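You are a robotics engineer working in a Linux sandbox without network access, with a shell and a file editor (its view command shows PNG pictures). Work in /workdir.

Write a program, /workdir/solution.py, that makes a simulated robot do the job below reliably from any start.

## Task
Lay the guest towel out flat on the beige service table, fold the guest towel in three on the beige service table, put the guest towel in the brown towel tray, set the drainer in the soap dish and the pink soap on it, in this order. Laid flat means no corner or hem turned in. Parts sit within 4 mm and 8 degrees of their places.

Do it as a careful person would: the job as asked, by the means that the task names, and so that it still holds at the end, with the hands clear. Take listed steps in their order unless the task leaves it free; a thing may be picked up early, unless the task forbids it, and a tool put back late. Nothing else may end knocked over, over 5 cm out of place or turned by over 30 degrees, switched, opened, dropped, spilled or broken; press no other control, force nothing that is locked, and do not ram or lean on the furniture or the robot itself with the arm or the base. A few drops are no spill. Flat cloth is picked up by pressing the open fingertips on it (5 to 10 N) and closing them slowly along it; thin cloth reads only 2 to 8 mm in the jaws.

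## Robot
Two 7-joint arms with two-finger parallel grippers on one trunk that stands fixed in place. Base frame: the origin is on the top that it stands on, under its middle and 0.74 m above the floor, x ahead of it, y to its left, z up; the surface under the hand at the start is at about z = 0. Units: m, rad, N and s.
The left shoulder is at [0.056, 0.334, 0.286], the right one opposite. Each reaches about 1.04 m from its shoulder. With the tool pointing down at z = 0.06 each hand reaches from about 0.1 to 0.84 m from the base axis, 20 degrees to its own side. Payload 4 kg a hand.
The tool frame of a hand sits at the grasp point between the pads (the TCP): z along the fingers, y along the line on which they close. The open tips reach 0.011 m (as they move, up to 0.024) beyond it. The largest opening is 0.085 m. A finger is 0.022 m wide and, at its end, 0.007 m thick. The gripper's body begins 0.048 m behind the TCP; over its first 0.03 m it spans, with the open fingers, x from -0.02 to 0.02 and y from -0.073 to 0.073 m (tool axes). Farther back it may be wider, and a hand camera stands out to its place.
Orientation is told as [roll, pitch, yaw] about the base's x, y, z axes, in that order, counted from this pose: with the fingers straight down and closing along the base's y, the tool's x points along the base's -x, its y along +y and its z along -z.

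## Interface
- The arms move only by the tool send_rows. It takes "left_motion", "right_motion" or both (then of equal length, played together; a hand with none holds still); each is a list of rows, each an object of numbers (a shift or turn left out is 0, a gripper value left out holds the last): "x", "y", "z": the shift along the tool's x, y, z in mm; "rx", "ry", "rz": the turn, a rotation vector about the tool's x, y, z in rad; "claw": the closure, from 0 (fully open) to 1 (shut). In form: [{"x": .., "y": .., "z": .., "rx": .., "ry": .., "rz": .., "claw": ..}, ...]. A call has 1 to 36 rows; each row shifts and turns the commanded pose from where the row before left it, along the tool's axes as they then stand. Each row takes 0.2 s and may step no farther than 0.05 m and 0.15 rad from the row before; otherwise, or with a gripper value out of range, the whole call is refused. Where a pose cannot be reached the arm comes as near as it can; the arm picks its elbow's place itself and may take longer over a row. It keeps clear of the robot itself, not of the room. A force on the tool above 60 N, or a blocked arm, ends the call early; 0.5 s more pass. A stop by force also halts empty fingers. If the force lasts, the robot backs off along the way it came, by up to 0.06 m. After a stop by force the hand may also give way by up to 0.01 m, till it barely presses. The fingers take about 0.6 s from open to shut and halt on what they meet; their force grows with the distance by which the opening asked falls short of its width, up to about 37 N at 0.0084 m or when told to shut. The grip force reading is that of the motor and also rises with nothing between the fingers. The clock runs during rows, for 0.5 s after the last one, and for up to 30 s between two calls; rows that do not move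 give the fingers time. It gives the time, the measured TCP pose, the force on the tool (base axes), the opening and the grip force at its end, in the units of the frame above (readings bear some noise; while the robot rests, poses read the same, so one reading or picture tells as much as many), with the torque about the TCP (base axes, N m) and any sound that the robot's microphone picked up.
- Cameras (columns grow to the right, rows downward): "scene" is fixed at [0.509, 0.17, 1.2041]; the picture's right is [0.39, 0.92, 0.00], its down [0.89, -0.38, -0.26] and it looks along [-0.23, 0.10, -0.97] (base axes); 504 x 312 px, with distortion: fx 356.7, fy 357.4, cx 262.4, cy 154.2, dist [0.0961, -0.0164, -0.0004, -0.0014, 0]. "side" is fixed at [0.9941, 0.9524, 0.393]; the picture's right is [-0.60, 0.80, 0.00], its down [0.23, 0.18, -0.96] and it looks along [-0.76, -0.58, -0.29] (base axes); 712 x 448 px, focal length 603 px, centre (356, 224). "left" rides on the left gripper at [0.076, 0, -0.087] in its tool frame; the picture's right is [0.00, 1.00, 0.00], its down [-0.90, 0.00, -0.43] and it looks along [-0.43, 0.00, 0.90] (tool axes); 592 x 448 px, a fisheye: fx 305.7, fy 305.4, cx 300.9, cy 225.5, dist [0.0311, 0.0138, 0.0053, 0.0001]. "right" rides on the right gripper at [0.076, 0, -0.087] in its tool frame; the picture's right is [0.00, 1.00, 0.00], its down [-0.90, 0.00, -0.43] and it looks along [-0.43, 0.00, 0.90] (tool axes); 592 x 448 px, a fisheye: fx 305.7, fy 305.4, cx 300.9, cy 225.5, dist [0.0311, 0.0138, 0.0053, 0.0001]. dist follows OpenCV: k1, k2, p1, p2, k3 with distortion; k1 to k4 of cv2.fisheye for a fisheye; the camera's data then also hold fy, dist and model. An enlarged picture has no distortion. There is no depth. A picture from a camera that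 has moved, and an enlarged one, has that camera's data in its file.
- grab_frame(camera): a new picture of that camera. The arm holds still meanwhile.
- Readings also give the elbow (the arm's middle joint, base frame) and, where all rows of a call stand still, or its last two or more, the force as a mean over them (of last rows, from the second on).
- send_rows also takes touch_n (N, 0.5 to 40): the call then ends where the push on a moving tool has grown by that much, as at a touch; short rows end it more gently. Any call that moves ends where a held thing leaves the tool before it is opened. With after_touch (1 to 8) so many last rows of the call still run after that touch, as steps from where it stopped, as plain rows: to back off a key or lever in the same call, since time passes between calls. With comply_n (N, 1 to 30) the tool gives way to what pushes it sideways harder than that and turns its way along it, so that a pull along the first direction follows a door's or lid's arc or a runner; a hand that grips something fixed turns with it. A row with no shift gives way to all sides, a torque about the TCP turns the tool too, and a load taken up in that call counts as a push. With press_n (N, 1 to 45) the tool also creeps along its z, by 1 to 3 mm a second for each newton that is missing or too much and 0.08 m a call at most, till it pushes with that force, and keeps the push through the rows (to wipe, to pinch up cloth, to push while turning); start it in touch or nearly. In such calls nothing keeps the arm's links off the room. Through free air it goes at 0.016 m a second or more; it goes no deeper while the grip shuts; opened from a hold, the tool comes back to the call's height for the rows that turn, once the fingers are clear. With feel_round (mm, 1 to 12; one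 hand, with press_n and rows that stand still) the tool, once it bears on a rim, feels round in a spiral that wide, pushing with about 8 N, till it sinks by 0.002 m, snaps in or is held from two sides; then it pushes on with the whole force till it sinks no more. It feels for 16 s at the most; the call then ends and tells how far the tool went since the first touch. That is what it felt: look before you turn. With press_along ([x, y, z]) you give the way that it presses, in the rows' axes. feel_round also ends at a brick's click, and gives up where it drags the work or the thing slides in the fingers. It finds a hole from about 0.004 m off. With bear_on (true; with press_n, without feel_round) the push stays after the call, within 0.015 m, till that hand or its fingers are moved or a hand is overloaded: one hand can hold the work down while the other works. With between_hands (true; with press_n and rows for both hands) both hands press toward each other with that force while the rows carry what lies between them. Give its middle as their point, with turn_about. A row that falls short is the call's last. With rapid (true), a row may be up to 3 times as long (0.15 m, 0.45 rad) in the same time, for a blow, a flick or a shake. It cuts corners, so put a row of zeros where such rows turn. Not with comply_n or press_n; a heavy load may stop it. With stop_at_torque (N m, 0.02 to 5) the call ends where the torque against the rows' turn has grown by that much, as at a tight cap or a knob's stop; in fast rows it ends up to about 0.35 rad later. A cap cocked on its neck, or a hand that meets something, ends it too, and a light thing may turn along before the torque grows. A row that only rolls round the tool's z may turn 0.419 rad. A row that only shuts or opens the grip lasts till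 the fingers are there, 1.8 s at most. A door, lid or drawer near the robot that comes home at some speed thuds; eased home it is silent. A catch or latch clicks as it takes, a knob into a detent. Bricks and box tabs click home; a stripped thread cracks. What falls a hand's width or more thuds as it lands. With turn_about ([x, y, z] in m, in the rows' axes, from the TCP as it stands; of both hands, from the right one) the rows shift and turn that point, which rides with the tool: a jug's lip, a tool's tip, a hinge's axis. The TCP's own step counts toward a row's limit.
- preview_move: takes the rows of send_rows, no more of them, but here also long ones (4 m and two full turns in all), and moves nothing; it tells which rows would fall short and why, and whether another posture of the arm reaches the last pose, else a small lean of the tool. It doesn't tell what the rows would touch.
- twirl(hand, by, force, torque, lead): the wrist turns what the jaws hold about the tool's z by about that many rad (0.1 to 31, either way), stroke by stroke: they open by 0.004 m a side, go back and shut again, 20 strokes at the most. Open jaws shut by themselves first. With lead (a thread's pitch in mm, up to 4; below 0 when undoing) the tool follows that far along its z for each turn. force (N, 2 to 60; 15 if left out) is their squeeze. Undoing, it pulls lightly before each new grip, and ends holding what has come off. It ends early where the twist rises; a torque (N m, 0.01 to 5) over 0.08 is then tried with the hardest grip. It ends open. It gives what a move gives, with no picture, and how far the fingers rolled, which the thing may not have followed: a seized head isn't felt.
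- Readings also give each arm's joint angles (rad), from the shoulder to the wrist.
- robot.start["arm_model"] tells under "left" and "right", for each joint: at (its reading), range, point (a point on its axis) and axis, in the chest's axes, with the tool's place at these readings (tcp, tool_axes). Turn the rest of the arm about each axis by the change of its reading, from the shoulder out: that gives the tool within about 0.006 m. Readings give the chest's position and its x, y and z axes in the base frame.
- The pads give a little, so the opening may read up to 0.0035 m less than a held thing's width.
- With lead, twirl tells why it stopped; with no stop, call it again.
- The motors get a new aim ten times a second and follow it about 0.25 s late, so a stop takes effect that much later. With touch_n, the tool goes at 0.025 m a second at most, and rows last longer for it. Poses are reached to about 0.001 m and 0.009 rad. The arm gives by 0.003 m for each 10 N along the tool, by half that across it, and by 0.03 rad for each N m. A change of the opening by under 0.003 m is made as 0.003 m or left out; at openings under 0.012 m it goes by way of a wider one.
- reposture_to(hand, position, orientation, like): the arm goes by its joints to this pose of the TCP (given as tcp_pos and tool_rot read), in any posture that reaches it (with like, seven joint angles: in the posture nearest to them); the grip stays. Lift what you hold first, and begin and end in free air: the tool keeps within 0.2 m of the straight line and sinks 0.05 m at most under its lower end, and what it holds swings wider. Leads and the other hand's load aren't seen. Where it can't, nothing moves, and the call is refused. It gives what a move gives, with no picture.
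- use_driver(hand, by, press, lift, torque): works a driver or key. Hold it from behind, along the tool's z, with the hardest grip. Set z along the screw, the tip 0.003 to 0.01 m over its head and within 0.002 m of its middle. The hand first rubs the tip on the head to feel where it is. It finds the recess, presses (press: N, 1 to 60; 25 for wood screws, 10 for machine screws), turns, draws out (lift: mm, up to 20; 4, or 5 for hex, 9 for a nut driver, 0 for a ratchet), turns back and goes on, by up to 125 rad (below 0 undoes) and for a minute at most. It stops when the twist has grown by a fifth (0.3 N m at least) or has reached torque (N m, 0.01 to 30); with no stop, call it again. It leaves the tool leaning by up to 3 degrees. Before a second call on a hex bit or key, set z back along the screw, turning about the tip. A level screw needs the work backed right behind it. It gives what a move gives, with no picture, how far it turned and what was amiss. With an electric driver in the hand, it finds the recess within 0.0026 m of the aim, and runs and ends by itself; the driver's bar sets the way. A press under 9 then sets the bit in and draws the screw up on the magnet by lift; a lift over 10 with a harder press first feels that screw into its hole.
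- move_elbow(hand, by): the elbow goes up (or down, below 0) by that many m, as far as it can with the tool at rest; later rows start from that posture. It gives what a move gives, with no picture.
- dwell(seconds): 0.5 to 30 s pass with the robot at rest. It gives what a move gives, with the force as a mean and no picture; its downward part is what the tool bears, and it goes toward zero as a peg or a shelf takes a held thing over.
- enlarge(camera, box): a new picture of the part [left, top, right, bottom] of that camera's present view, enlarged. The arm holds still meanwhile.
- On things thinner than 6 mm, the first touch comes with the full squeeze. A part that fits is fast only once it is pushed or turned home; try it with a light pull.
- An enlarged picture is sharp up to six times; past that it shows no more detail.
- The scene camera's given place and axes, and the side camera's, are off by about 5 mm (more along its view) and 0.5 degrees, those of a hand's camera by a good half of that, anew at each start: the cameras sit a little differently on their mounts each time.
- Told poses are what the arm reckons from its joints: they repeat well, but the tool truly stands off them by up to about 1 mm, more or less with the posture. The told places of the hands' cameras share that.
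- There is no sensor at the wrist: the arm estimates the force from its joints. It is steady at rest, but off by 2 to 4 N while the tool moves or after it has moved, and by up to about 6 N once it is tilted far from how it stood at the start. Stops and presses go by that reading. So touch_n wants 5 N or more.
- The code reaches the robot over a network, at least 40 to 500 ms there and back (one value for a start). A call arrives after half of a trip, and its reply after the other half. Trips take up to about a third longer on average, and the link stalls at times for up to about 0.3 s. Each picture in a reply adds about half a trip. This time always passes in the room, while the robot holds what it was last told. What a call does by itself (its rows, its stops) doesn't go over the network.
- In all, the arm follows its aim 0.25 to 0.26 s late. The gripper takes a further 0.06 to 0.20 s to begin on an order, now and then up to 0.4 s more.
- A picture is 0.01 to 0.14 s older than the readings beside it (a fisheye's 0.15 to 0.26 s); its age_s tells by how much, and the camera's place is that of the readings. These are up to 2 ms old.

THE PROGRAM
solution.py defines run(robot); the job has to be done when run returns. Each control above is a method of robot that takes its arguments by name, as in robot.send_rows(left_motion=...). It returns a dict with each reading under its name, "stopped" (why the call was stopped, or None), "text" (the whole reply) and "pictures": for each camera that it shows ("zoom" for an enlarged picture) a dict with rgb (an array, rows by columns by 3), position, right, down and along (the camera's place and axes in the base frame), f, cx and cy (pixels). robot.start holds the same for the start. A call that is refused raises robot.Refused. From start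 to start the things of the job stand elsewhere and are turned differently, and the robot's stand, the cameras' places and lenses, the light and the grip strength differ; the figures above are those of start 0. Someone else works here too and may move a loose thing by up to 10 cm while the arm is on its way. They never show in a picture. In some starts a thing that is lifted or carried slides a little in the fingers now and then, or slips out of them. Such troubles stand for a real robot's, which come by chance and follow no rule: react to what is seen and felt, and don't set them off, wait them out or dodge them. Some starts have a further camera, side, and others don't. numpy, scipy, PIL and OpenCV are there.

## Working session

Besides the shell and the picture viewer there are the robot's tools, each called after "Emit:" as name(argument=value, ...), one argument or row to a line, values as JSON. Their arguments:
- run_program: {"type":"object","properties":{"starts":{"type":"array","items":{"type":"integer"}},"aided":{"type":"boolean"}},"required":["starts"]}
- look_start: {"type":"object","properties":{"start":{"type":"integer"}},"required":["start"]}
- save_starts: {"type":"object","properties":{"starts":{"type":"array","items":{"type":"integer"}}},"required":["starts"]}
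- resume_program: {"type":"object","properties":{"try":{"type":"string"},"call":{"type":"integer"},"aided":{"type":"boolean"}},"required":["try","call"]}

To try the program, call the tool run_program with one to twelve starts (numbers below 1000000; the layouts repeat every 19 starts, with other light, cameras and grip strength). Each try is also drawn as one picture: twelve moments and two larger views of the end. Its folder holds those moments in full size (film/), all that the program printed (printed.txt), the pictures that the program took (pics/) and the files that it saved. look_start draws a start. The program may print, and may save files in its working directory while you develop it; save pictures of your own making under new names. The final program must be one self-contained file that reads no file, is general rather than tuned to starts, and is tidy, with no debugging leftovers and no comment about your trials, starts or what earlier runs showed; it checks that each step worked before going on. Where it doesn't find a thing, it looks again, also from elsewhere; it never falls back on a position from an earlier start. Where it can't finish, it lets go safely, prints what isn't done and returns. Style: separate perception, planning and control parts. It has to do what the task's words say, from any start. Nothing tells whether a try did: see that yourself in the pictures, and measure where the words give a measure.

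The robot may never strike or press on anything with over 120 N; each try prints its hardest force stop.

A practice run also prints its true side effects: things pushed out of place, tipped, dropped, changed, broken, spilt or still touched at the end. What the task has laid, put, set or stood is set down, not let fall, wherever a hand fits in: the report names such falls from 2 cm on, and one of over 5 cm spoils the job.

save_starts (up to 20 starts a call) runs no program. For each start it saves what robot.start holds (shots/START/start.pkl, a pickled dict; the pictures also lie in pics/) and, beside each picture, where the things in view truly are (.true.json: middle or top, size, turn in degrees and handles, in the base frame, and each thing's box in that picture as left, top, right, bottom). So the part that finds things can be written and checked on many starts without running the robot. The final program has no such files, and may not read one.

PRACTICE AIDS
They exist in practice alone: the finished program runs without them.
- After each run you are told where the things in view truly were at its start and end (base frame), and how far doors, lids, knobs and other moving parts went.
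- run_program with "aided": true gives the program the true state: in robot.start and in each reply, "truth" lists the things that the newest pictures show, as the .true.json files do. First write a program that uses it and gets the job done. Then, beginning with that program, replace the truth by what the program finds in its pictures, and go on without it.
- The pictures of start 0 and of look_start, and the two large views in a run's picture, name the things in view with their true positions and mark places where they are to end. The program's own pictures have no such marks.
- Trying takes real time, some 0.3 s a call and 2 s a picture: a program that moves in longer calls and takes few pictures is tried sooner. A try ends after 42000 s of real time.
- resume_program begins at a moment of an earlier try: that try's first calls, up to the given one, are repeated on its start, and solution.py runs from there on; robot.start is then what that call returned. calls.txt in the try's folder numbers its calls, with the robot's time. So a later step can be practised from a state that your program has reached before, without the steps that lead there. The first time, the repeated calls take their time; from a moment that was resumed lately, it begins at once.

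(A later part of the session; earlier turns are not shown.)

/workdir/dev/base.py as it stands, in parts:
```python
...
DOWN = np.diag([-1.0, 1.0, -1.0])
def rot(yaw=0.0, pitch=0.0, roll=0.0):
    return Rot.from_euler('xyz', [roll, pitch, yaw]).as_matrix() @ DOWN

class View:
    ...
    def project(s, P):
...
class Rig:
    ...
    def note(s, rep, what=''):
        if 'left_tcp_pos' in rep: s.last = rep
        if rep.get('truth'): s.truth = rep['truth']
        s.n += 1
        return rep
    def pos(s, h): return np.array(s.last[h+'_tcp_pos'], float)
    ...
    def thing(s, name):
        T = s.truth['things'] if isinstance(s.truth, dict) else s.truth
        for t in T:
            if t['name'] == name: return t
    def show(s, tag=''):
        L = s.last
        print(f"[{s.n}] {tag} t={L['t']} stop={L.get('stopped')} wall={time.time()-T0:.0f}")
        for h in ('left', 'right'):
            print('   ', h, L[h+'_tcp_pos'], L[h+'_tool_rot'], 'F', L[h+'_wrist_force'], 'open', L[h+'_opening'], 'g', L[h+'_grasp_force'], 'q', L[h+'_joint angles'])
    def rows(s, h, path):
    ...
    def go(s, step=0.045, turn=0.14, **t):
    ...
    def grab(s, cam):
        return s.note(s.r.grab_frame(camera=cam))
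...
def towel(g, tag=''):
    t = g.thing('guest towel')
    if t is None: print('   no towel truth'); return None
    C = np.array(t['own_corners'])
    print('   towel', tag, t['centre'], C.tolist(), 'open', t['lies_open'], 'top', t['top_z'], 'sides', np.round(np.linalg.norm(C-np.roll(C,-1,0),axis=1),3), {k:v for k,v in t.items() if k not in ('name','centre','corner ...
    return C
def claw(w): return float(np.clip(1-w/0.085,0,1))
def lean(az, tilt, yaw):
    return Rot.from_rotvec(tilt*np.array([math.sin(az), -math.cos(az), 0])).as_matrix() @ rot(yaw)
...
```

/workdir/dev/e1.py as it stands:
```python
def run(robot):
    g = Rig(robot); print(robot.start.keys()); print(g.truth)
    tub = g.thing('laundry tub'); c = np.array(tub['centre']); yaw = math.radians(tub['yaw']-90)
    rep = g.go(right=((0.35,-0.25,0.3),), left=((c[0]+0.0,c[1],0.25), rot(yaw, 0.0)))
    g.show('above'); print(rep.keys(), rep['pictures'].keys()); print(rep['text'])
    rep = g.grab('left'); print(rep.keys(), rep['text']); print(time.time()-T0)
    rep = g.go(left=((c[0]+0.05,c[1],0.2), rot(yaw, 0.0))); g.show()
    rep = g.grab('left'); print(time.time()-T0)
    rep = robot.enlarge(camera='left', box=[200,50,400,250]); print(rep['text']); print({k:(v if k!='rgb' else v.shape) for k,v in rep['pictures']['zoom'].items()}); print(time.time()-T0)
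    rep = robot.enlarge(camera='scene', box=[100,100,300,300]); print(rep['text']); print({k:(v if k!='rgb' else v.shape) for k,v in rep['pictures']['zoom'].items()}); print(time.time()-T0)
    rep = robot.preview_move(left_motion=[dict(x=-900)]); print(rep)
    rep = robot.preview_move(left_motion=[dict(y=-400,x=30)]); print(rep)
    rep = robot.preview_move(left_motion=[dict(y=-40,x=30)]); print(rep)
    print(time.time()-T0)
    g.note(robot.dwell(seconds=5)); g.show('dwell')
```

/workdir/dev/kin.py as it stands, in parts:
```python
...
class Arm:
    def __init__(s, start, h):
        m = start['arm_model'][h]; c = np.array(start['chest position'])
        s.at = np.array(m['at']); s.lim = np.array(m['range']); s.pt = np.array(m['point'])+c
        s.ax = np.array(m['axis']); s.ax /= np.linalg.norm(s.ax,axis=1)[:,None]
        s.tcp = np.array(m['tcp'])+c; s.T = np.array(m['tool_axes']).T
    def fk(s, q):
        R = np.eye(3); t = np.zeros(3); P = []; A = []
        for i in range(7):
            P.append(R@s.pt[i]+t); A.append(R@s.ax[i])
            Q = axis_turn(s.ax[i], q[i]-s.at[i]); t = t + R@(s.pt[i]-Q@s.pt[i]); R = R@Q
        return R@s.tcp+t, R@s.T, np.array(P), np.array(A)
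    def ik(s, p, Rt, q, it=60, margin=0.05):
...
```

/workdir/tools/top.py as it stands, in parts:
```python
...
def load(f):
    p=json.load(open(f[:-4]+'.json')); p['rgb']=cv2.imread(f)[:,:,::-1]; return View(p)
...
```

Emit:
resume_program(
  try="006_start1",
  call=22,
  aided=true,
)

```text
start 1: the program ran to its end; ended at 52 s after 5 calls; force stops 0; side effects: none; picture: runs/007_start1/film.png
truly, at the start (base frame, m): guest towel middle [0.288, 0.183, 0.024], its own corners [[0.411, 0.2, 0.007], [0.35, 0.286, 0.007], [0.164, 0.192, 0.024], [0.203, 0.074, 0.048]], 27% lying open; beige service table top [0.33, -0.15, 0.0], turned 90.0 degrees; towel tray top [0.489, -0.467, 0.004], turned 72.0 degrees; soap drainer middle [0.58, 0.214, 0.014], turned 180.0 degrees; guest soap middle [0.58, 0.294, 0.015], turned 180.0 degrees; laundry tub middle [0.287, 0.185, 0.033], turned 117.0 degrees; soap dish middle [0.58, 0.12, 0.012], turned 180.0 degrees; soap tray middle [0.58, 0.2, 0.006], turned 90.0 degrees
truly, at the end (base frame, m): guest towel middle [0.469, 0.01, 0.014], its own corners [[0.309, -0.041, 0.016], [0.447, 0.062, 0.036], [0.613, -0.01, 0.003], [0.62, -0.165, 0.004]], 42% lying open; beige service table top [0.33, -0.15, 0.0], turned 90.0 degrees; towel tray top [0.489, -0.467, 0.004], turned 72.0 degrees; soap drainer middle [0.58, 0.214, 0.014], turned 180.0 degrees; guest soap middle [0.58, 0.294, 0.015], turned 180.0 degrees; laundry tub middle [0.286, 0.185, 0.033], turned 117.0 degrees; soap dish middle [0.58, 0.12, 0.012], turned 180.0 degrees; soap tray middle [0.58, 0.2, 0.006], turned 90.0 degrees
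[1] laid t=46.6 stop=None wall=129
    left [0.3247, 0.1287, 0.2892] [0.002, 0.0, 0.86] F [1.1, -1.9, 2.2] open 0.0025 g 44.1 q [-0.19, 0.182, -0.97, 1.805, 0.157, 1.239, 1.457]
    right [0.6385, -0.1499, 0.2953] [0.002, 0.0, 0.703] F [-1.4, -0.3, 2.3] open 0.0028 g 44.2 q [3.061, -1.148, 1.354, 0.78, 1.401, 2.014, 3.06]
[2] open t=48.0 stop=None wall=141
    left [0.3245, 0.1284, 0.2892] [0.002, 0.0, 0.86] F [-0.2, -0.6, 1.4] open 0.0403 g 0.1 q [-0.188, 0.182, -0.969, 1.805, 0.159, 1.237, 1.454]
    right [0.6386, -0.15, 0.2955] [0.002, 0.0, 0.703] F [-1.0, -1.2, 2.7] open 0.04 g 0.1 q [3.061, -1.147, 1.356, 0.78, 1.401, 2.014, 3.06]
[3] up t=51.5 stop=None wall=152
    left [0.2995, 0.1496, 0.3298] [-0.005, 0.0, 0.007] F [1.6, 0.3, 0.2] open 0.0403 g 0.1 q [-0.616, 0.485, -1.803, 1.778, 0.471, 1.489, 1.878]
    right [0.4795, -0.1506, 0.3607] [-0.005, -0.007, 0.003] F [-1.4, -1.9, 1.4] open 0.04 g 0.0 q [2.791, -0.77, 1.511, 1.299, 0.806, 1.806, 2.079]
   towel  [0.469, 0.01, 0.014] [[0.309, -0.041, 0.016], [0.447, 0.062, 0.036], [0.613, -0.01, 0.003], [0.62, -0.165, 0.004]] open 0.42 top 0.042 sides [0.173 0.184 0.155 0.335] {}
```

```bash
cd /workdir; ls runs/007_start1/pics; python3 tools/top.py 7 0.15,0.75,-0.3,0.25 03[3-9]_right 03[3-9]_scene 04*
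```

```text
037_right.json
037_right.png
039_scene.json
039_scene.png
```

View /workdir/view/m.jpg

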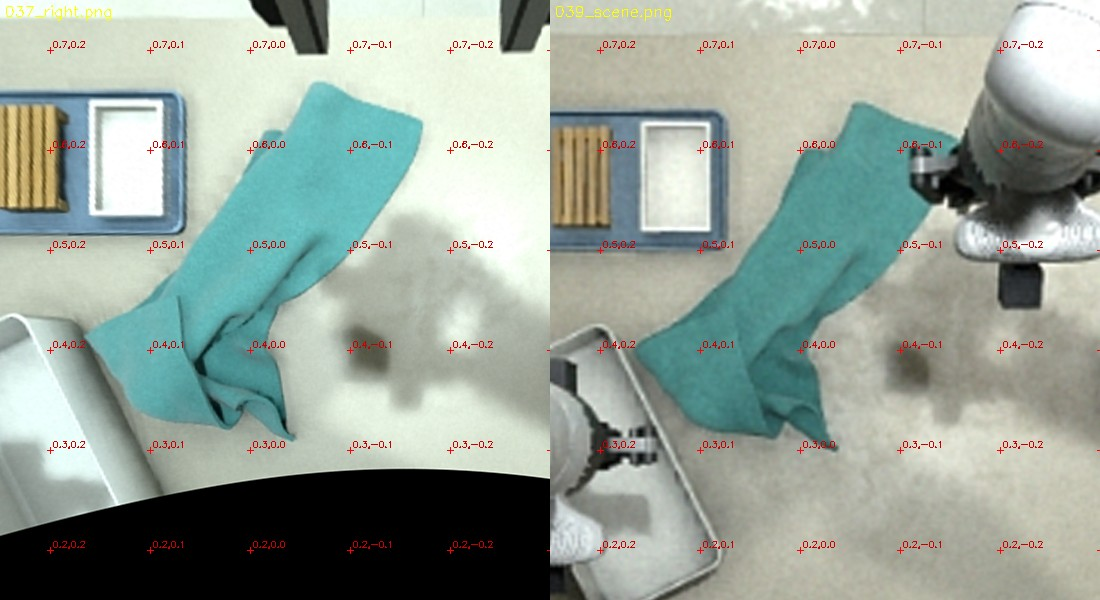

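```bash
cd /workdir; cat > dev/e6.py <<'EOF'
def eul(R): return [float(a) for a in Rot.from_matrix(R @ DOWN).as_euler('xyz')]
def run(robot):
    g = Rig(robot); log = []
    A = {h: Arm(robot.start, h) for h in ('left','right')}
    def rec(tag):
        g.show(tag); log.append((tag, {k:v for k,v in g.last.items() if k not in ('pictures','truth')}))
    for h, p, sg in (('right',(0.42,-0.3,0.33),1), ('left',(0.42,0.3,0.33),-1)):
        az = math.atan2(p[1]+0.33*sg, p[0]-0.06); R = lean(az,0.3,az+math.pi)
        q,e = A[h].ik(np.array(p), R, [az*sg,0.3,0,1.4,0,1.2,0]); print(q,e)
        rep = g.note(robot.reposture_to(hand=h, position=list(p), orientation=eul(R), like=[float(a) for a in q])); rec('reposture'); print(rep['text'][:150])
    P = math.pi
    seq = [((0.55,0.05,0.15),rot(P-0.5), (0.55,-0.22,0.15),rot(P+0.3)),
           ((0.55,0.05,0.15),rot(P/2), (0.55,-0.22,0.15),rot(-P/2)),
           ((0.25,0.05,0.15),rot(P/2), (0.3,-0.22,0.15),rot(-P/2)),
           ((0.18,0.05,0.15),rot(P/2), (0.18,-0.22,0.15),lean(-P/2,0.4,-P/2)),
           ((0.6,0.05,0.5),lean(0,0.7,P/2), (0.6,-0.22,0.5),lean(0,0.7,-P/2)),
           ((0.55,0.05,0.15),rot(P-0.5), (0.55,-0.22,0.15),rot(P+0.3)),
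           ((0.55,0.05,0.15),rot(-P/2-0.3), (0.55,-0.22,0.15),rot(P/2+0.1)),
           ((0.3,0.05,0.15),rot(-P/2-0.3), (0.3,-0.22,0.15),rot(P/2+0.1)),
           ((0.55,0.05,0.15),rot(P-0.5), (0.55,-0.22,0.15),rot(P+0.3)),
           ((0.4,0.0,0.15),rot(P), (0.4,-0.14,0.15),rot(P)),
           ((0.4,-0.02,0.15),rot(P), (0.4,-0.10,0.15),rot(P)),
           ]
    for a,b,c,d in seq:
        try:
            rep = g.go(left=(a,b), right=(c,d)); rec('move'); print('   want',a,c, [k for k in rep if 'left_' not in k and 'right_' not in k and k not in ('t','text','stopped','truth','pictures','chest position','chest axes') and 'allow' not in k], rep['text'].split('t: ')[0][:300])
        except robot.Refused as e: print('refused', e)
    pickle.dump(log, open('log.pkl','wb'))
EOF
cat dev/base.py dev/kin.py dev/e6.py > solution.py
```

```text
(no output)
```

Emit:
run_program(
  starts=[1,2],
  aided=true,
)

```text
start 1: the program ran to its end; ended at 47 s after 13 calls; force stops 0; side effects: none; picture: runs/008_start1/film.png
truly, at the start (base frame, m): guest towel middle [0.288, 0.183, 0.024], its own corners [[0.411, 0.2, 0.007], [0.35, 0.286, 0.007], [0.164, 0.192, 0.024], [0.203, 0.074, 0.048]], 27% lying open; beige service table top [0.33, -0.15, 0.0], turned 90.0 degrees; towel tray top [0.489, -0.467, 0.004], turned 72.0 degrees; soap drainer middle [0.58, 0.214, 0.014], turned 180.0 degrees; guest soap middle [0.58, 0.294, 0.015], turned 180.0 degrees; laundry tub middle [0.287, 0.185, 0.033], turned 117.0 degrees; soap dish middle [0.58, 0.12, 0.012], turned 180.0 degrees; soap tray middle [0.58, 0.2, 0.006], turned 90.0 degrees
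truly, at the end (base frame, m): guest towel middle [0.288, 0.183, 0.024], its own corners [[0.411, 0.2, 0.007], [0.35, 0.286, 0.007], [0.164, 0.192, 0.024], [0.203, 0.074, 0.048]], 27% lying open; beige service table top [0.33, -0.15, 0.0], turned 90.0 degrees; towel tray top [0.489, -0.467, 0.004], turned 72.0 degrees; soap drainer middle [0.58, 0.214, 0.014], turned 180.0 degrees; guest soap middle [0.58, 0.294, 0.015], turned 180.0 degrees; laundry tub middle [0.287, 0.185, 0.033], turned 117.0 degrees; soap dish middle [0.58, 0.12, 0.012], turned 180.0 degrees; soap tray middle [0.58, 0.2, 0.006], turned 90.0 degrees; brown towel tray middle [0.489, -0.467, 0.011], turned 72.0 degrees
5) [] 
[8] move t=34.4 stop=None wall=79
    left [0.5499, 0.05, 0.1494] [-0.002, 0.003, 2.644] F [0.3, -0.4, 0.3] open 0.0853 g 0.0 q [0.391, 0.75, -0.239, 1.292, 0.182, 1.117, -0.15]
    right [0.552, -0.2193, 0.1511] [0.0, 0.004, -2.843] F [-1.3, -4.3, 1.6] open 0.0853 g 0.0 q [0.291, 0.604, 0.119, 1.545, -0.08, 0.993, 0.147]
   want (0.55, 0.05, 0.15) (0.55, -0.22, 0.15) [] 
[9] move t=37.7 stop=None wall=86
    left [0.5507, 0.0503, 0.1495] [-0.003, 0.004, -1.869] F [0.6, -0.8, 1.5] open 0.0853 g 0.0 q [0.62, 0.74, 0.192, 1.292, -0.14, 1.126, -1.688]
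    right [0.5495, -0.22, 0.1492] [-0.003, -0.002, 1.667] F [-0.7, -1.8, 0.7] open 0.0853 g 0.0 q [0.579, 0.651, 0.592, 1.569, -0.403, 1.042, -1.353]
   want (0.55, 0.05, 0.15) (0.55, -0.22, 0.15) [] 
[10] move t=40.4 stop=None wall=93
    left [0.3003, 0.052, 0.1506] [0.0, -0.005, -1.873] F [-0.7, 0.1, -0.6] open 0.0853 g 0.0 q [0.993, 0.347, 0.183, 2.009, -0.094, 0.791, -2.025]
    right [0.3, -0.221, 0.1518] [0.004, 0.004, 1.679] F [-0.1, -2.2, 1.6] open 0.0853 g 0.0 q [1.004, 0.161, 0.663, 2.311, -0.148, 0.712, -1.698]
   want (0.3, 0.05, 0.15) (0.3, -0.22, 0.15) [] 
[11] move t=44.4 stop=None wall=102
    left [0.5498, 0.0488, 0.1512] [-0.002, 0.0, 2.637] F [0.4, -3.6, 2.4] open 0.0853 g 0.0 q [0.401, 0.75, -0.223, 1.283, 0.169, 1.127, -0.136]
    right [0.5495, -0.2212, 0.15] [0.0, -0.001, -2.843] F [-2.3, -2.3, 1.3] open 0.0853 g 0.0 q [0.346, 0.606, 0.208, 1.553, -0.141, 0.998, 0.201]
   want (0.55, 0.05, 0.15) (0.55, -0.22, 0.15) [] 
[12] move t=46.0 stop=None wall=108
    left [0.3987, 0.0039, 0.1492] [0.005, 0.002, -3.135] F [-0.7, 7.0, 1.6] open 0.0843 g 0.0 q [0.672, 0.548, -0.136, 1.667, 0.086, 0.929, -0.845]
    right [0.3994, -0.143, 0.1499] [-0.005, 0.002, 3.133] F [-0.4, -10.2, 2.9] open 0.0843 g 0.1 q [0.698, 0.387, 0.265, 1.951, -0.141, 0.815, -0.363]
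   want (0.4, 0.0, 0.15) (0.4, -0.14, 0.15) [] 
[13] move t=47.0 stop=stopped in row 1 (left hand): the arm was blocked (hand on the other arm); the commanded pose is now the measured one wall=112
    left [0.3978, 0.0054, 0.1495] [0.011, 0.0, -3.134] F [-1.5, 0.2, 2.5] open 0.0853 g 0.0 q [0.665, 0.543, -0.138, 1.674, 0.08, 0.922, -0.838]
    right [0.3995, -0.1419, 0.1494] [-0.012, 0.0, 3.126] F [1.9, -4.7, 2.3] open 0.0849 g 0.0 q [0.689, 0.387, 0.258, 1.953, -0.148, 0.813, -0.363]
   want (0.4, -0.02, 0.15) (0.4, -0.1, 0.15) ['right hand out of reach, approached as far as the arm can', 'stops so far', 'stopped in row 1 (left hand)']

start 2: the program ran to its end; ended at 44 s after 13 calls; force stops 0; side effects: none; picture: runs/008_start2/film.png
truly, at the start (base frame, m): guest towel middle [0.278, 0.201, 0.024], its own corners [[0.39, 0.149, 0.007], [0.385, 0.254, 0.007], [0.179, 0.276, 0.024], [0.147, 0.156, 0.048]], 26% lying open; beige service table top [0.33, -0.15, 0.0], turned 90.0 degrees; towel tray top [0.469, -0.415, 0.004], turned 92.0 degrees; soap drainer middle [0.58, 0.214, 0.014], turned 180.0 degrees; guest soap middle [0.58, 0.294, 0.015], turned 180.0 degrees; laundry tub middle [0.277, 0.203, 0.033], turned 84.0 degrees; soap dish middle [0.58, 0.12, 0.012], turned 180.0 degrees; soap tray middle [0.58, 0.2, 0.006], turned 90.0 degrees
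truly, at the end (base frame, m): guest towel middle [0.278, 0.201, 0.024], its own corners [[0.39, 0.149, 0.007], [0.385, 0.254, 0.007], [0.179, 0.276, 0.024], [0.147, 0.156, 0.048]], 26% lying open; beige service table top [0.33, -0.15, 0.0], turned 90.0 degrees; towel tray top [0.469, -0.415, 0.004], turned 92.0 degrees; soap drainer middle [0.58, 0.214, 0.014], turned 180.0 degrees; guest soap middle [0.58, 0.294, 0.015], turned 180.0 degrees; soap dish middle [0.58, 0.12, 0.012], turned 180.0 degrees; laundry tub middle [0.277, 0.203, 0.033], turned 84.0 degrees; soap tray middle [0.58, 0.2, 0.006], turned 90.0 degrees; brown towel tray middle [0.469, -0.415, 0.011], turned 92.0 degrees
5) [] 
[8] move t=32.1 stop=None wall=76
    left [0.5512, 0.0485, 0.1498] [0.002, 0.004, 2.644] F [0.0, -1.6, 0.6] open 0.0853 g 0.1 q [0.387, 0.754, -0.246, 1.283, 0.183, 1.124, -0.15]
    right [0.5499, -0.2207, 0.1495] [0.002, -0.002, -2.843] F [0.5, 0.4, 0.7] open 0.0853 g 0.0 q [0.297, 0.606, 0.127, 1.548, -0.086, 0.995, 0.154]
   want (0.55, 0.05, 0.15) (0.55, -0.22, 0.15) [] 
[9] move t=36.2 stop=None wall=84
    left [0.55, 0.0503, 0.1499] [0.003, 0.0, -1.875] F [0.4, -1.4, 0.1] open 0.0853 g 0.1 q [0.613, 0.733, 0.178, 1.304, -0.131, 1.112, -1.689]
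    right [0.5503, -0.2198, 0.1496] [0.0, 0.002, 1.674] F [0.4, -0.1, 0.4] open 0.0853 g 0.1 q [0.571, 0.651, 0.576, 1.56, -0.389, 1.047, -1.36]
   want (0.55, 0.05, 0.15) (0.55, -0.22, 0.15) [] 
[10] move t=38.2 stop=None wall=89
    left [0.3004, 0.0497, 0.151] [-0.002, 0.002, -1.873] F [1.2, 0.2, 0.8] open 0.0853 g 0.0 q [0.993, 0.351, 0.173, 1.998, -0.082, 0.799, -2.042]
    right [0.2994, -0.2201, 0.1502] [-0.004, -0.002, 1.668] F [2.1, 0.3, -1.2] open 0.0853 g 0.1 q [0.993, 0.157, 0.646, 2.32, -0.148, 0.696, -1.712]
   want (0.3, 0.05, 0.15) (0.3, -0.22, 0.15) [] 
[11] move t=41.6 stop=None wall=96
    left [0.5506, 0.0518, 0.1485] [0.005, -0.005, 2.644] F [0.0, -0.4, -1.2] open 0.0853 g 0.0 q [0.386, 0.756, -0.237, 1.283, 0.175, 1.127, -0.138]
    right [0.5516, -0.2199, 0.149] [-0.005, -0.001, -2.84] F [0.6, 0.2, 1.6] open 0.0853 g 0.1 q [0.335, 0.611, 0.192, 1.545, -0.136, 1.0, 0.201]
   want (0.55, 0.05, 0.15) (0.55, -0.22, 0.15) [] 
[12] move t=43.2 stop=None wall=100
    left [0.3981, 0.0028, 0.1487] [0.001, 0.007, -3.136] F [-0.5, 6.7, -0.2] open 0.0836 g 0.0 q [0.691, 0.548, -0.117, 1.667, 0.08, 0.925, -0.845]
    right [0.3986, -0.1434, 0.1498] [0.002, 0.0, 3.133] F [2.1, -7.7, -1.7] open 0.0832 g 0.0 q [0.695, 0.389, 0.257, 1.95, -0.131, 0.82, -0.375]
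   want (0.4, 0.0, 0.15) (0.4, -0.14, 0.15) [] 
[13] move t=44.1 stop=stopped in row 1 (left hand): the arm was blocked (hand on the other arm); the commanded pose is now the measured one wall=103
    left [0.3978, 0.004, 0.1493] [0.009, 0.007, -3.135] F [1.1, 0.8, -0.8] open 0.0848 g 0.0 q [0.684, 0.541, -0.119, 1.676, 0.075, 0.916, -0.838]
    right [0.3984, -0.143, 0.1503] [-0.005, -0.002, 3.133] F [0.4, -1.6, 0.1] open 0.0848 g 0.1 q [0.686, 0.386, 0.25, 1.951, -0.136, 0.82, -0.37]
   want (0.4, -0.02, 0.15) (0.4, -0.1, 0.15) ['right hand out of reach, approached as far as the arm can', 'stops so far', 'stopped in row 1 (left hand)']
```

```bash
cd /workdir; ls -la --time-style=full-iso runs/008_start*/ | grep -E "printed|calls|:$"; head -40 runs/008_start1/printed.txt | cut -c1-260; cat runs/008_start1/calls.txt | head -3
```

```text
runs/008_start1/:
-rw-r--r--  1 agent agent     256 1970-01-01 00:00:00.000000000 +0000 calls.txt
-rw-r--r--  1 agent agent    5573 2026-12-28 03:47:23.623774230 +0000 printed.txt
runs/008_start2/:
-rw-r--r--  1 agent agent     256 1970-01-01 00:00:00.000000000 +0000 calls.txt
-rw-r--r--  1 agent agent    5548 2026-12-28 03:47:15.774764776 +0000 printed.txt
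[ 0.06632431 -0.08148976 -0.01055865  1.90823159 -0.00326046  1.01480045
  0.00756571] 1.9306204107423814e-05
[1] reposture t=7.5 stop=None wall=16
    left [0.424, 0.3398, 0.3312] [0.0, 0.0, -0.001] F [0.1, 0.6, 0.5] open 0.0853 g 0.0 q [-0.988, 0.654, -1.691, 1.609, 0.649, 1.613, 2.442]
    right [0.4199, -0.2994, 0.33] [0.004, 0.299, -3.059] F [-1.0, -1.5, 0.7] open 0.0853 g 0.1 q [0.096, -0.08, 0.01, 1.908, 0.007, 1.016, -0.005]
t: 7.5
left_tcp_pos: [0.424, 0.3398, 0.3312]
left_tool_rot: [0.0, 0.0, -0.001]
left_wrist_force: [0.1, 0.6, 0.5]
left_wrist_torque: [-0.09, 0.02, 0.01
[ 0.06666283 -0.08106499 -0.01063921  1.90790506 -0.00291392  1.01496572
  0.00695941] 1.9105631067301603e-05
[2] reposture t=15.5 stop=None wall=34
    left [0.4196, 0.3004, 0.3296] [-0.002, 0.298, 3.054] F [1.3, 1.1, -0.9] open 0.0853 g 0.1 q [0.01, -0.08, -0.061, 1.908, -0.01, 1.016, 0.019]
    right [0.4199, -0.2994, 0.33] [0.003, 0.299, -3.058] F [-1.0, -1.7, 0.8] open 0.0853 g 0.0 q [0.096, -0.08, 0.01, 1.908, 0.007, 1.018, -0.005]
t: 15.5
left_tcp_pos: [0.4196, 0.3004, 0.3296]
left_tool_rot: [-0.002, 0.298, 3.054]
left_wrist_force: [1.3, 1.1, -0.9]
left_wrist_torque: [-0.28, 0.0
[3] move t=18.6 stop=None wall=42
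    left [0.5519, 0.0504, 0.1522] [0.002, 0.005, 2.644] F [0.0, 0.3, 0.3] open 0.0853 g 0.2 q [0.417, 0.744, -0.183, 1.285, 0.136, 1.121, -0.113]
    right [0.5501, -0.2199, 0.1502] [-0.002, 0.004, -2.843] F [-0.4, -2.0, 0.4] open 0.0853 g 0.1 q [0.188, 0.604, -0.047, 1.548, 0.03, 0.986, 0.056]
   want (0.55, 0.05, 0.15) (0.55, -0.22, 0.15) [] 
[4] move t=22.0 stop=None wall=49
    left [0.5494, 0.0492, 0.1496] [0.003, 0.0, 1.571] F [-1.1, -0.8, 2.2] open 0.0853 g 0.1 q [0.29, 0.787, -0.443, 1.276, 0.337, 1.155, 0.817]
    right [0.5502, -0.2199, 0.1502] [0.002, -0.002, -1.571] F [0.9, -2.4, 1.5] open 0.0853 g 0.0 q [-0.01, 0.642, -0.377, 1.536, 0.267, 1.014, 1.131]
   want (0.55, 0.05, 0.15) (0.55, -0.22, 0.15) [] 
[5] move t=24.9 stop=None wall=56
    left [0.2509, 0.0495, 0.1492] [0.0, -0.002, 1.571] F [1.2, -1.2, 2.7] open 0.0853 g 0.1 q [0.55, 0.354, -0.536, 2.073, 0.257, 0.778, 0.33]
    right [0.3007, -0.2205, 0.1509] [-0.003, -0.002, -1.569] F [-1.1, -2.8, -0.5] open 0.0853 g 0.1 q [-0.01, 0.187, -0.494, 2.279, 0.136, 0.707, 0.991]
   want (0.25, 0.05, 0.15) (0.3, -0.22, 0.15) [] 
[6] move t=26.6 stop=None wall=59
    left [0.1798, 0.0504, 0.1507] [-0.002, -0.002, 1.571] F [0.2, 0.3, 2.1] open 0.0853 g 0.0 q [0.689, 0.284, -0.576, 2.171, 0.23, 0.744, 0.152]
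    right [0.1811, -0.2202, 0.1511] [0.007, -0.398, -1.574] F [-1.0, -3.1, 0.9] open 0.0853 g 0.0 q [0.757, 0.227, -0.382, 2.34, 0.302, 0.977, 0.204]
   want (0.18, 0.05, 0.15) (0.18, -0.22, 0.15) [] 
[7] move t=30.7 stop=None wall=70
    left [0.5997, 0.0505, 0.499] [-0.698, 0.002, 1.572] F [-0.2, -0.4, 0.9] open 0.0853 g 0.1 q [0.457, 0.339, -0.365, 1.086, 0.62, 1.243, 0.744]
    right [0.6007, -0.2196, 0.4956] [0.691, -0.002, -1.572] F [-1.5, -5.6, -1.3] open 0.0853 g 0.0 q [0.291, 0.115, -0.021, 1.36, 0.237, 1.012, 1.201]
   want (0.6, 0.05, 0.5) (0.6, -0.22, 0.5) [] 
1 7.5 s reposture_to
2 15.5 s reposture_to
3 18.6 s send_rows
```

```bash
cd /workdir; ls runs/008_start1; cat > /tmp/t.py <<'EOF'
import sys,pickle; sys.path.insert(0,'dev')
from kin import *; from base import *
np.set_printoptions(precision=3,suppress=True,linewidth=160)
s=pickle.load(open('shots/1/start.pkl','rb'))
log=pickle.load(open('runs/008_start1/log.pkl','rb'))
for h in ('left','right'):
    A=Arm(s,h)
    for (t0,a),(t1,b) in zip(log[1:-2],log[2:-1]):
        q=np.array(a[h+'_joint angles']); 
        def pose(r): e=r[h+'_tool_rot']; return np.array(r[h+'_tcp_pos']),rot(e[2],e[1],e[0])
        p0,R0=pose(a); p1,R1=pose(b); rv=Rot.from_matrix(R1@R0.T).as_rotvec()
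        for f in np.linspace(0,1,15)[1:]:
            q,e=A.ik(p0+(p1-p0)*f,Rot.from_rotvec(rv*f).as_matrix()@R0,q,margin=0)
        qb=np.array(b[h+'_joint angles'])
        print(h,q-qb, 'elbow err',np.linalg.norm(A.fk(q)[2][3]-b[h+'_elbow']).round(3),'fk err',np.linalg.norm(A.fk(qb)[0]-p1).round(4))
EOF
python3 /tmp/t.py
```

```text
calls.txt
film
film.png
log.pkl
pics
printed.txt
solution.py
left [-0.027  0.006 -0.05  -0.003  0.037  0.003 -0.027] elbow err 0.008 fk err 0.0007
left [-0.002  0.    -0.004  0.001  0.003 -0.001 -0.004] elbow err 0.001 fk err 0.0003
left [-0.004  0.002 -0.003 -0.001  0.002  0.002 -0.003] elbow err 0.001 fk err 0.0005
left [-0.001  0.001 -0.    -0.     0.002  0.001  0.001] elbow err 0.001 fk err 0.0005
left [-0.003  0.001 -0.008 -0.001  0.004  0.001 -0.004] elbow err 0.001 fk err 0.001
left [-0.007  0.003 -0.015 -0.002  0.012  0.003 -0.008] elbow err 0.003 fk err 0.0003
left [ 0.007  0.001  0.014 -0.001 -0.01   0.002  0.006] elbow err 0.002 fk err 0.0002
left [-0.006  0.    -0.008 -0.     0.004 -0.001 -0.003] elbow err 0.001 fk err 0.0002
left [-0.002  0.001 -0.005 -0.002  0.005  0.001 -0.002] elbow err 0.001 fk err 0.0005
left [ 0.015 -0.001  0.024  0.    -0.016 -0.002  0.014] elbow err 0.003 fk err 0.0006
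right [ 0.     0.     0.001  0.001 -0.002 -0.001  0.001] elbow err 0.001 fk err 0.0005
right [-0.001 -0.001  0.     0.001 -0.002 -0.001  0.001] elbow err 0.001 fk err 0.0003
right [-0.001 -0.001  0.001  0.001 -0.    -0.002  0.003] elbow err 0.0 fk err 0.0006
right [-0.189  0.032 -0.23  -0.004  0.053  0.024 -0.082] elbow err 0.022 fk err 0.001
right [ 0.02  -0.001  0.024  0.    -0.005  0.001  0.005] elbow err 0.001 fk err 0.0003
right [-0.009  0.    -0.017 -0.     0.01  -0.001 -0.008] elbow err 0.002 fk err 0.0012
right [-0.007 -0.003 -0.013 -0.     0.007 -0.002 -0.006] elbow err 0.002 fk err 0.001
right [ 0.02   0.003  0.023 -0.001 -0.006  0.003  0.008] elbow err 0.002 fk err 0.0003
right [-0.003 -0.001 -0.004  0.002  0.003 -0.002 -0.002] elbow err 0.0 fk err 0.0003
right [ 0.008  0.001  0.012  0.002 -0.007  0.001  0.007] elbow err 0.002 fk err 0.0008
```

```bash
cd /workdir; cat > dev/base2.py <<'EOF'
PI = math.pi
def P(xy, z, yaw, w=0.085, lean=(0,0)):
    return np.array([xy[0], xy[1], z, yaw, lean[0], lean[1], w], float)
def frame(s):
    return Rot.from_rotvec([s[5], -s[4], 0]).as_matrix() @ rot(s[3])
def u2(a): return np.array([math.cos(a), math.sin(a)])
def ang(v): return math.atan2(v[1], v[0])
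def near(a, ref, period=PI): return a + period*round((ref-a)/period)
SH = {'left': np.array([0.06,0.33]), 'right': np.array([0.06,-0.33])}
def natural(h, xy): return ang(np.asarray(xy)[:2]-SH[h]) + PI
class Short(Exception): pass
class Ctl(Rig):
    def __init__(s, robot):
        super().__init__(robot); s.aim = {}
        for h in SH: s.sync(h, first=True)
    def sync(s, h, first=False):
        R = s.R(h); z = R[:,2]; t = math.acos(np.clip(-z[2],-1,1)); d = z[:2]/max(1e-9,np.linalg.norm(z[:2]))*t
        Y = Rot.from_rotvec([d[1], -d[0], 0]).as_matrix().T @ R @ DOWN
        q7 = s.last[h+'_joint angles'][6]
        ref = natural(h, s.pos(h)) + (q7 if h=='right' else -q7) if first else s.aim[h][3]
        w = (0.0 if s.last[h+'_grasp_force'] > 10 else s.last[h+'_opening']) if first else s.aim[h][6]
        s.aim[h] = np.r_[s.pos(h), near(math.atan2(Y[1,0],Y[0,0]), ref, 2*PI), d, min(w,0.085)]
    def mv(s, step=0.045, turn=0.14, check=True, **t):
        kw = {k: t.pop(k) for k in list(t) if k not in SH}
        t = {h: (w if isinstance(w, list) else [w]) for h, w in t.items()}
        cur = dict(s.aim); path = {h: [] for h in t}
        for k in range(max(map(len, t.values()))):
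            to = {h: W[min(k,len(W)-1)] for h, W in t.items()}
            n = max(max(1, math.ceil(np.linalg.norm((to[h]-cur[h])[:3])/step), math.ceil(np.linalg.norm((to[h]-cur[h])[3:6])*1.05/turn)) for h in t)
            for h in t:
                path[h] += [cur[h]+(to[h]-cur[h])*i/n for i in range(1,n+1)]; cur[h] = to[h]
        for i in range(0, len(path[h]), 36):
            rows = {}
            for h in t:
                a = s.aim[h]; rows[h+'_motion'] = []
                for b in path[h][i:i+36]:
                    R = frame(a); d = R.T@(b-a)[:3]*1000; w = Rot.from_matrix(R.T@frame(b)).as_rotvec()
                    row = dict(zip(('x','y','z','rx','ry','rz'), map(float, [*d,*w])))
                    if abs(b[6]-a[6]) > 1e-6: row['claw'] = claw(b[6])
                    rows[h+'_motion'].append(row); a = b
                s.aim[h] = a
            rep = s.note(s.r.send_rows(**rows, **kw))
            if kw.get('touch_n') or kw.get('press_n'):
                for h in t:
                    s.aim[h] = s.aim[h].copy(); s.aim[h][:3] = s.pos(h)
                if rep['stopped']: break
            elif check and (rep['stopped'] or any(np.linalg.norm(s.aim[h][:3]-s.pos(h)) > 0.012 for h in t)):
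                s.show('SHORT'); print(rep['text']); raise Short()
        return rep
    def up(s, h, dz=0, z=None, w=None, d=(0,0)):
        a = s.aim[h].copy(); a[2] = a[2]+dz if z is None else z; a[:2] += d
        if w is not None: a[6] = w
        return a
    def look(s, cam):
        return View(s.grab(cam)['pictures'][cam])
    def home(s):
        for h, p, sg in (('right',(0.42,-0.3,0.33),1), ('left',(0.42,0.3,0.33),-1)):
            az = natural(h,p)-PI; a = P(p, p[2], az+PI, lean=0.3*u2(az))
            s.note(s.r.reposture_to(hand=h, position=list(p), orientation=[float(x) for x in Rot.from_matrix(frame(a)@DOWN).as_euler('xyz')], like=[az*sg,-0.08,0,1.9,0,1.0,0]))
            s.aim[h] = a
    def pinch(s, hands, press=6):
        s.mv(**{h: s.up(h, z=0.012) for h in hands}, touch_n=6, step=0.006); s.show('touch')
        s.mv(**{h: [s.up(h, w=s.aim[h][6]/2), s.up(h, w=0)] for h in hands}, press_n=press); s.show('pinch')

def teal(rgb):
    f = cv2.GaussianBlur(rgb.astype(np.float32), (0,0), 0.7); r, g, b = f[...,0], f[...,1], f[...,2]
    return np.where((b-g) < 0.5*(g-r), (g-r)/(g+r+12), 0).astype(np.float32)
RES = 0.001; ORG = np.array([-0.1,-0.7])
def outline(v, z=0.005, at=None):
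    X, Y = np.meshgrid(ORG[0]+RES*np.arange(1000), ORG[1]+RES*np.arange(1300))
    uv = v.project(np.stack([X,Y,np.full_like(X,z)],-1)).astype(np.float32)
    m = (cv2.remap(teal(v.rgb), uv[...,0], uv[...,1], cv2.INTER_LINEAR) > 0.11).astype(np.uint8)
    m = cv2.morphologyEx(m, cv2.MORPH_OPEN, np.ones((5,5),np.uint8))
    cs = cv2.findContours(m, cv2.RETR_EXTERNAL, cv2.CHAIN_APPROX_NONE)[0]
    c = max(cs, key=cv2.contourArea)[:,0].astype(float)*RES + ORG
    from scipy.ndimage import gaussian_filter1d
    c = gaussian_filter1d(c, 1.5, axis=0, mode='wrap'); c = np.vstack([c,c[:1]])
    d = np.r_[0, np.cumsum(np.linalg.norm(np.diff(c,axis=0),axis=1))]; t = np.arange(0,d[-1],0.001)
    c = np.c_[np.interp(t,d,c[:,0]), np.interp(t,d,c[:,1])]
    if np.sum(c[:,0]*np.roll(c[:,1],-1)-c[:,1]*np.roll(c[:,0],-1)) < 0: c = c[::-1]
    return c
def cross(a,b): return a[...,0]*b[...,1]-a[...,1]*b[...,0]
def tips(c, k=25):
    a = c-np.roll(c,k,0); b = np.roll(c,-k,0)-c; turn = np.arctan2(cross(a,b), (a*b).sum(1)); out = []
    from scipy.ndimage import maximum_filter1d
    for i in np.nonzero((turn > 0.6) & (turn == maximum_filter1d(turn, 41, mode='wrap')))[0]:
        e = []
        for sg in (1,-1):
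            q = c[(i+sg*np.arange(8,45)) % len(c)]; m = q.mean(0); d = np.linalg.svd(q-m)[2][0]; d *= np.sign(d@(m-c[i])); e.append((m,d))
        (m1,d1),(m2,d2) = e
        tip = m1 + d1*cross(m2-m1,d2)/cross(d1,d2)
        if np.linalg.norm(tip-c[i]) > 0.012: tip = c[i]
        out.append(dict(tip=tip, d1=d1, d2=d2, angle=math.degrees(math.acos(d1@d2))))
    return out
def say(T):
    for t in T: print('     tip', t['tip'].round(3), round(t['angle']))
EOF
cat > dev/e7.py <<'EOF'
def run(robot):
    g = Ctl(robot); g.home()
    tub = g.thing('laundry tub'); c = np.array(tub['centre'][:2]); a = math.radians(tub['yaw']-90); u, v = u2(a), u2(a+PI/2)
    p = c - 0.09*u + 0.02*v; yaw = near(a, natural('left',p))
    g.mv(left=[P(p,0.15,yaw,0.045), P(p,0.065,yaw,0.045)], right=P((0.45,-0.35),0.33,PI+0.8)); g.look('left')
    g.pinch(['left'])
    g.mv(left=[g.up('left',z=0.2), P(p+[0.03,0],0.57,yaw,0,(0.4,0)), P((0.58,-0.1),0.55,PI-0.5,0,(0.5,-0.4))]); g.show('high'); towel(g)
    g.mv(left=[P((0.58,-0.1),0.45,PI-0.5,0,(0.4,-0.3)), P((0.22,-0.08),0.08,PI-0.5,0), P((0.17,-0.08),0.05,PI-0.5,0)], step=0.04)
    g.mv(right=P((0.45,-0.2),0.36,PI+PI/2-0.2,lean=(0,0.1))); o = outline(g.look('right')); T = tips(o); say(T); towel(g); g.grab('side')
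    Pp = g.aim['left'][:2]; C = max(T, key=lambda t: np.linalg.norm(t['tip']-Pp)); b = C['d1']+C['d2']; b /= np.linalg.norm(b)
    p = C['tip']+0.014*b; yaw = near(ang(b)+PI/2, natural('right',p))
    g.mv(right=[P(p,0.12,yaw,0.05), P(p,0.038,yaw,0.05)]); g.pinch(['right'])
    span = np.linalg.norm(p-Pp) - 0.012; print('span', span)
    d = u2(math.radians(-35)); n = u2(math.radians(55)); r = np.array([0.56,-0.275]); l = r - span*d
    yl = g.aim['left'][3] - 0.5; yr = yaw - 0.5
    g.mv(left=[g.up('left',z=0.15), P(l+0.18*n,0.32,yl,0)], right=[g.up('right',z=0.15), P(r+0.18*n,0.32,yr,0)]); g.show('diag'); g.grab('side'); towel(g)
    g.mv(left=[P(l+0.18*n,0.27,yl,0), P(l+0.03*n,0.07,yl,0), P(l,0.05,yl,0)], right=[P(r+0.18*n,0.27,yr,0), P(r+0.03*n,0.06,yr,0), P(r,0.036,yr,0)], step=0.04); g.show('laid')
    g.mv(left=g.up('left',w=0.04), right=g.up('right',w=0.04))
    g.mv(left=[g.up('left',z=0.12), P((0.35,0.15),0.33,PI-0.5)], right=[g.up('right',z=0.12), P((0.42,-0.15),0.4,PI+0.3,lean=(0.15,0))])
    o = outline(g.look('right')); T = tips(o); say(T); towel(g); g.grab('side')
EOF
cat dev/base.py dev/base2.py dev/e7.py > solution.py; cat > /tmp/t.py <<'EOF'
import sys; sys.path.insert(0,'/workdir/tools')
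from top import *
exec(open('/workdir/dev/base2.py').read())
for f in ['runs/005_start1/pics/022_right.png','runs/007_start1/pics/037_right.png']:
    t=time.time(); say(tips(outline(load(f)))); print(time.time()-t)
EOF
python3 /tmp/t.py
```

```text
     tip [ 0.557 -0.14 ] 97
     tip [0.503 0.022] 91
     tip [ 0.163 -0.071] 98
     tip [ 0.163 -0.111] 161
     tip [ 0.279 -0.231] 111
0.2307887077331543
     tip [ 0.629 -0.175] 90
     tip [ 0.673 -0.066] 89
     tip [ 0.615 -0.014] 153
     tip [0.416 0.166] 80
     tip [0.339 0.112] 139
     tip [0.322 0.022] 163
     tip [ 0.307 -0.039] 45
0.0922849178314209
```

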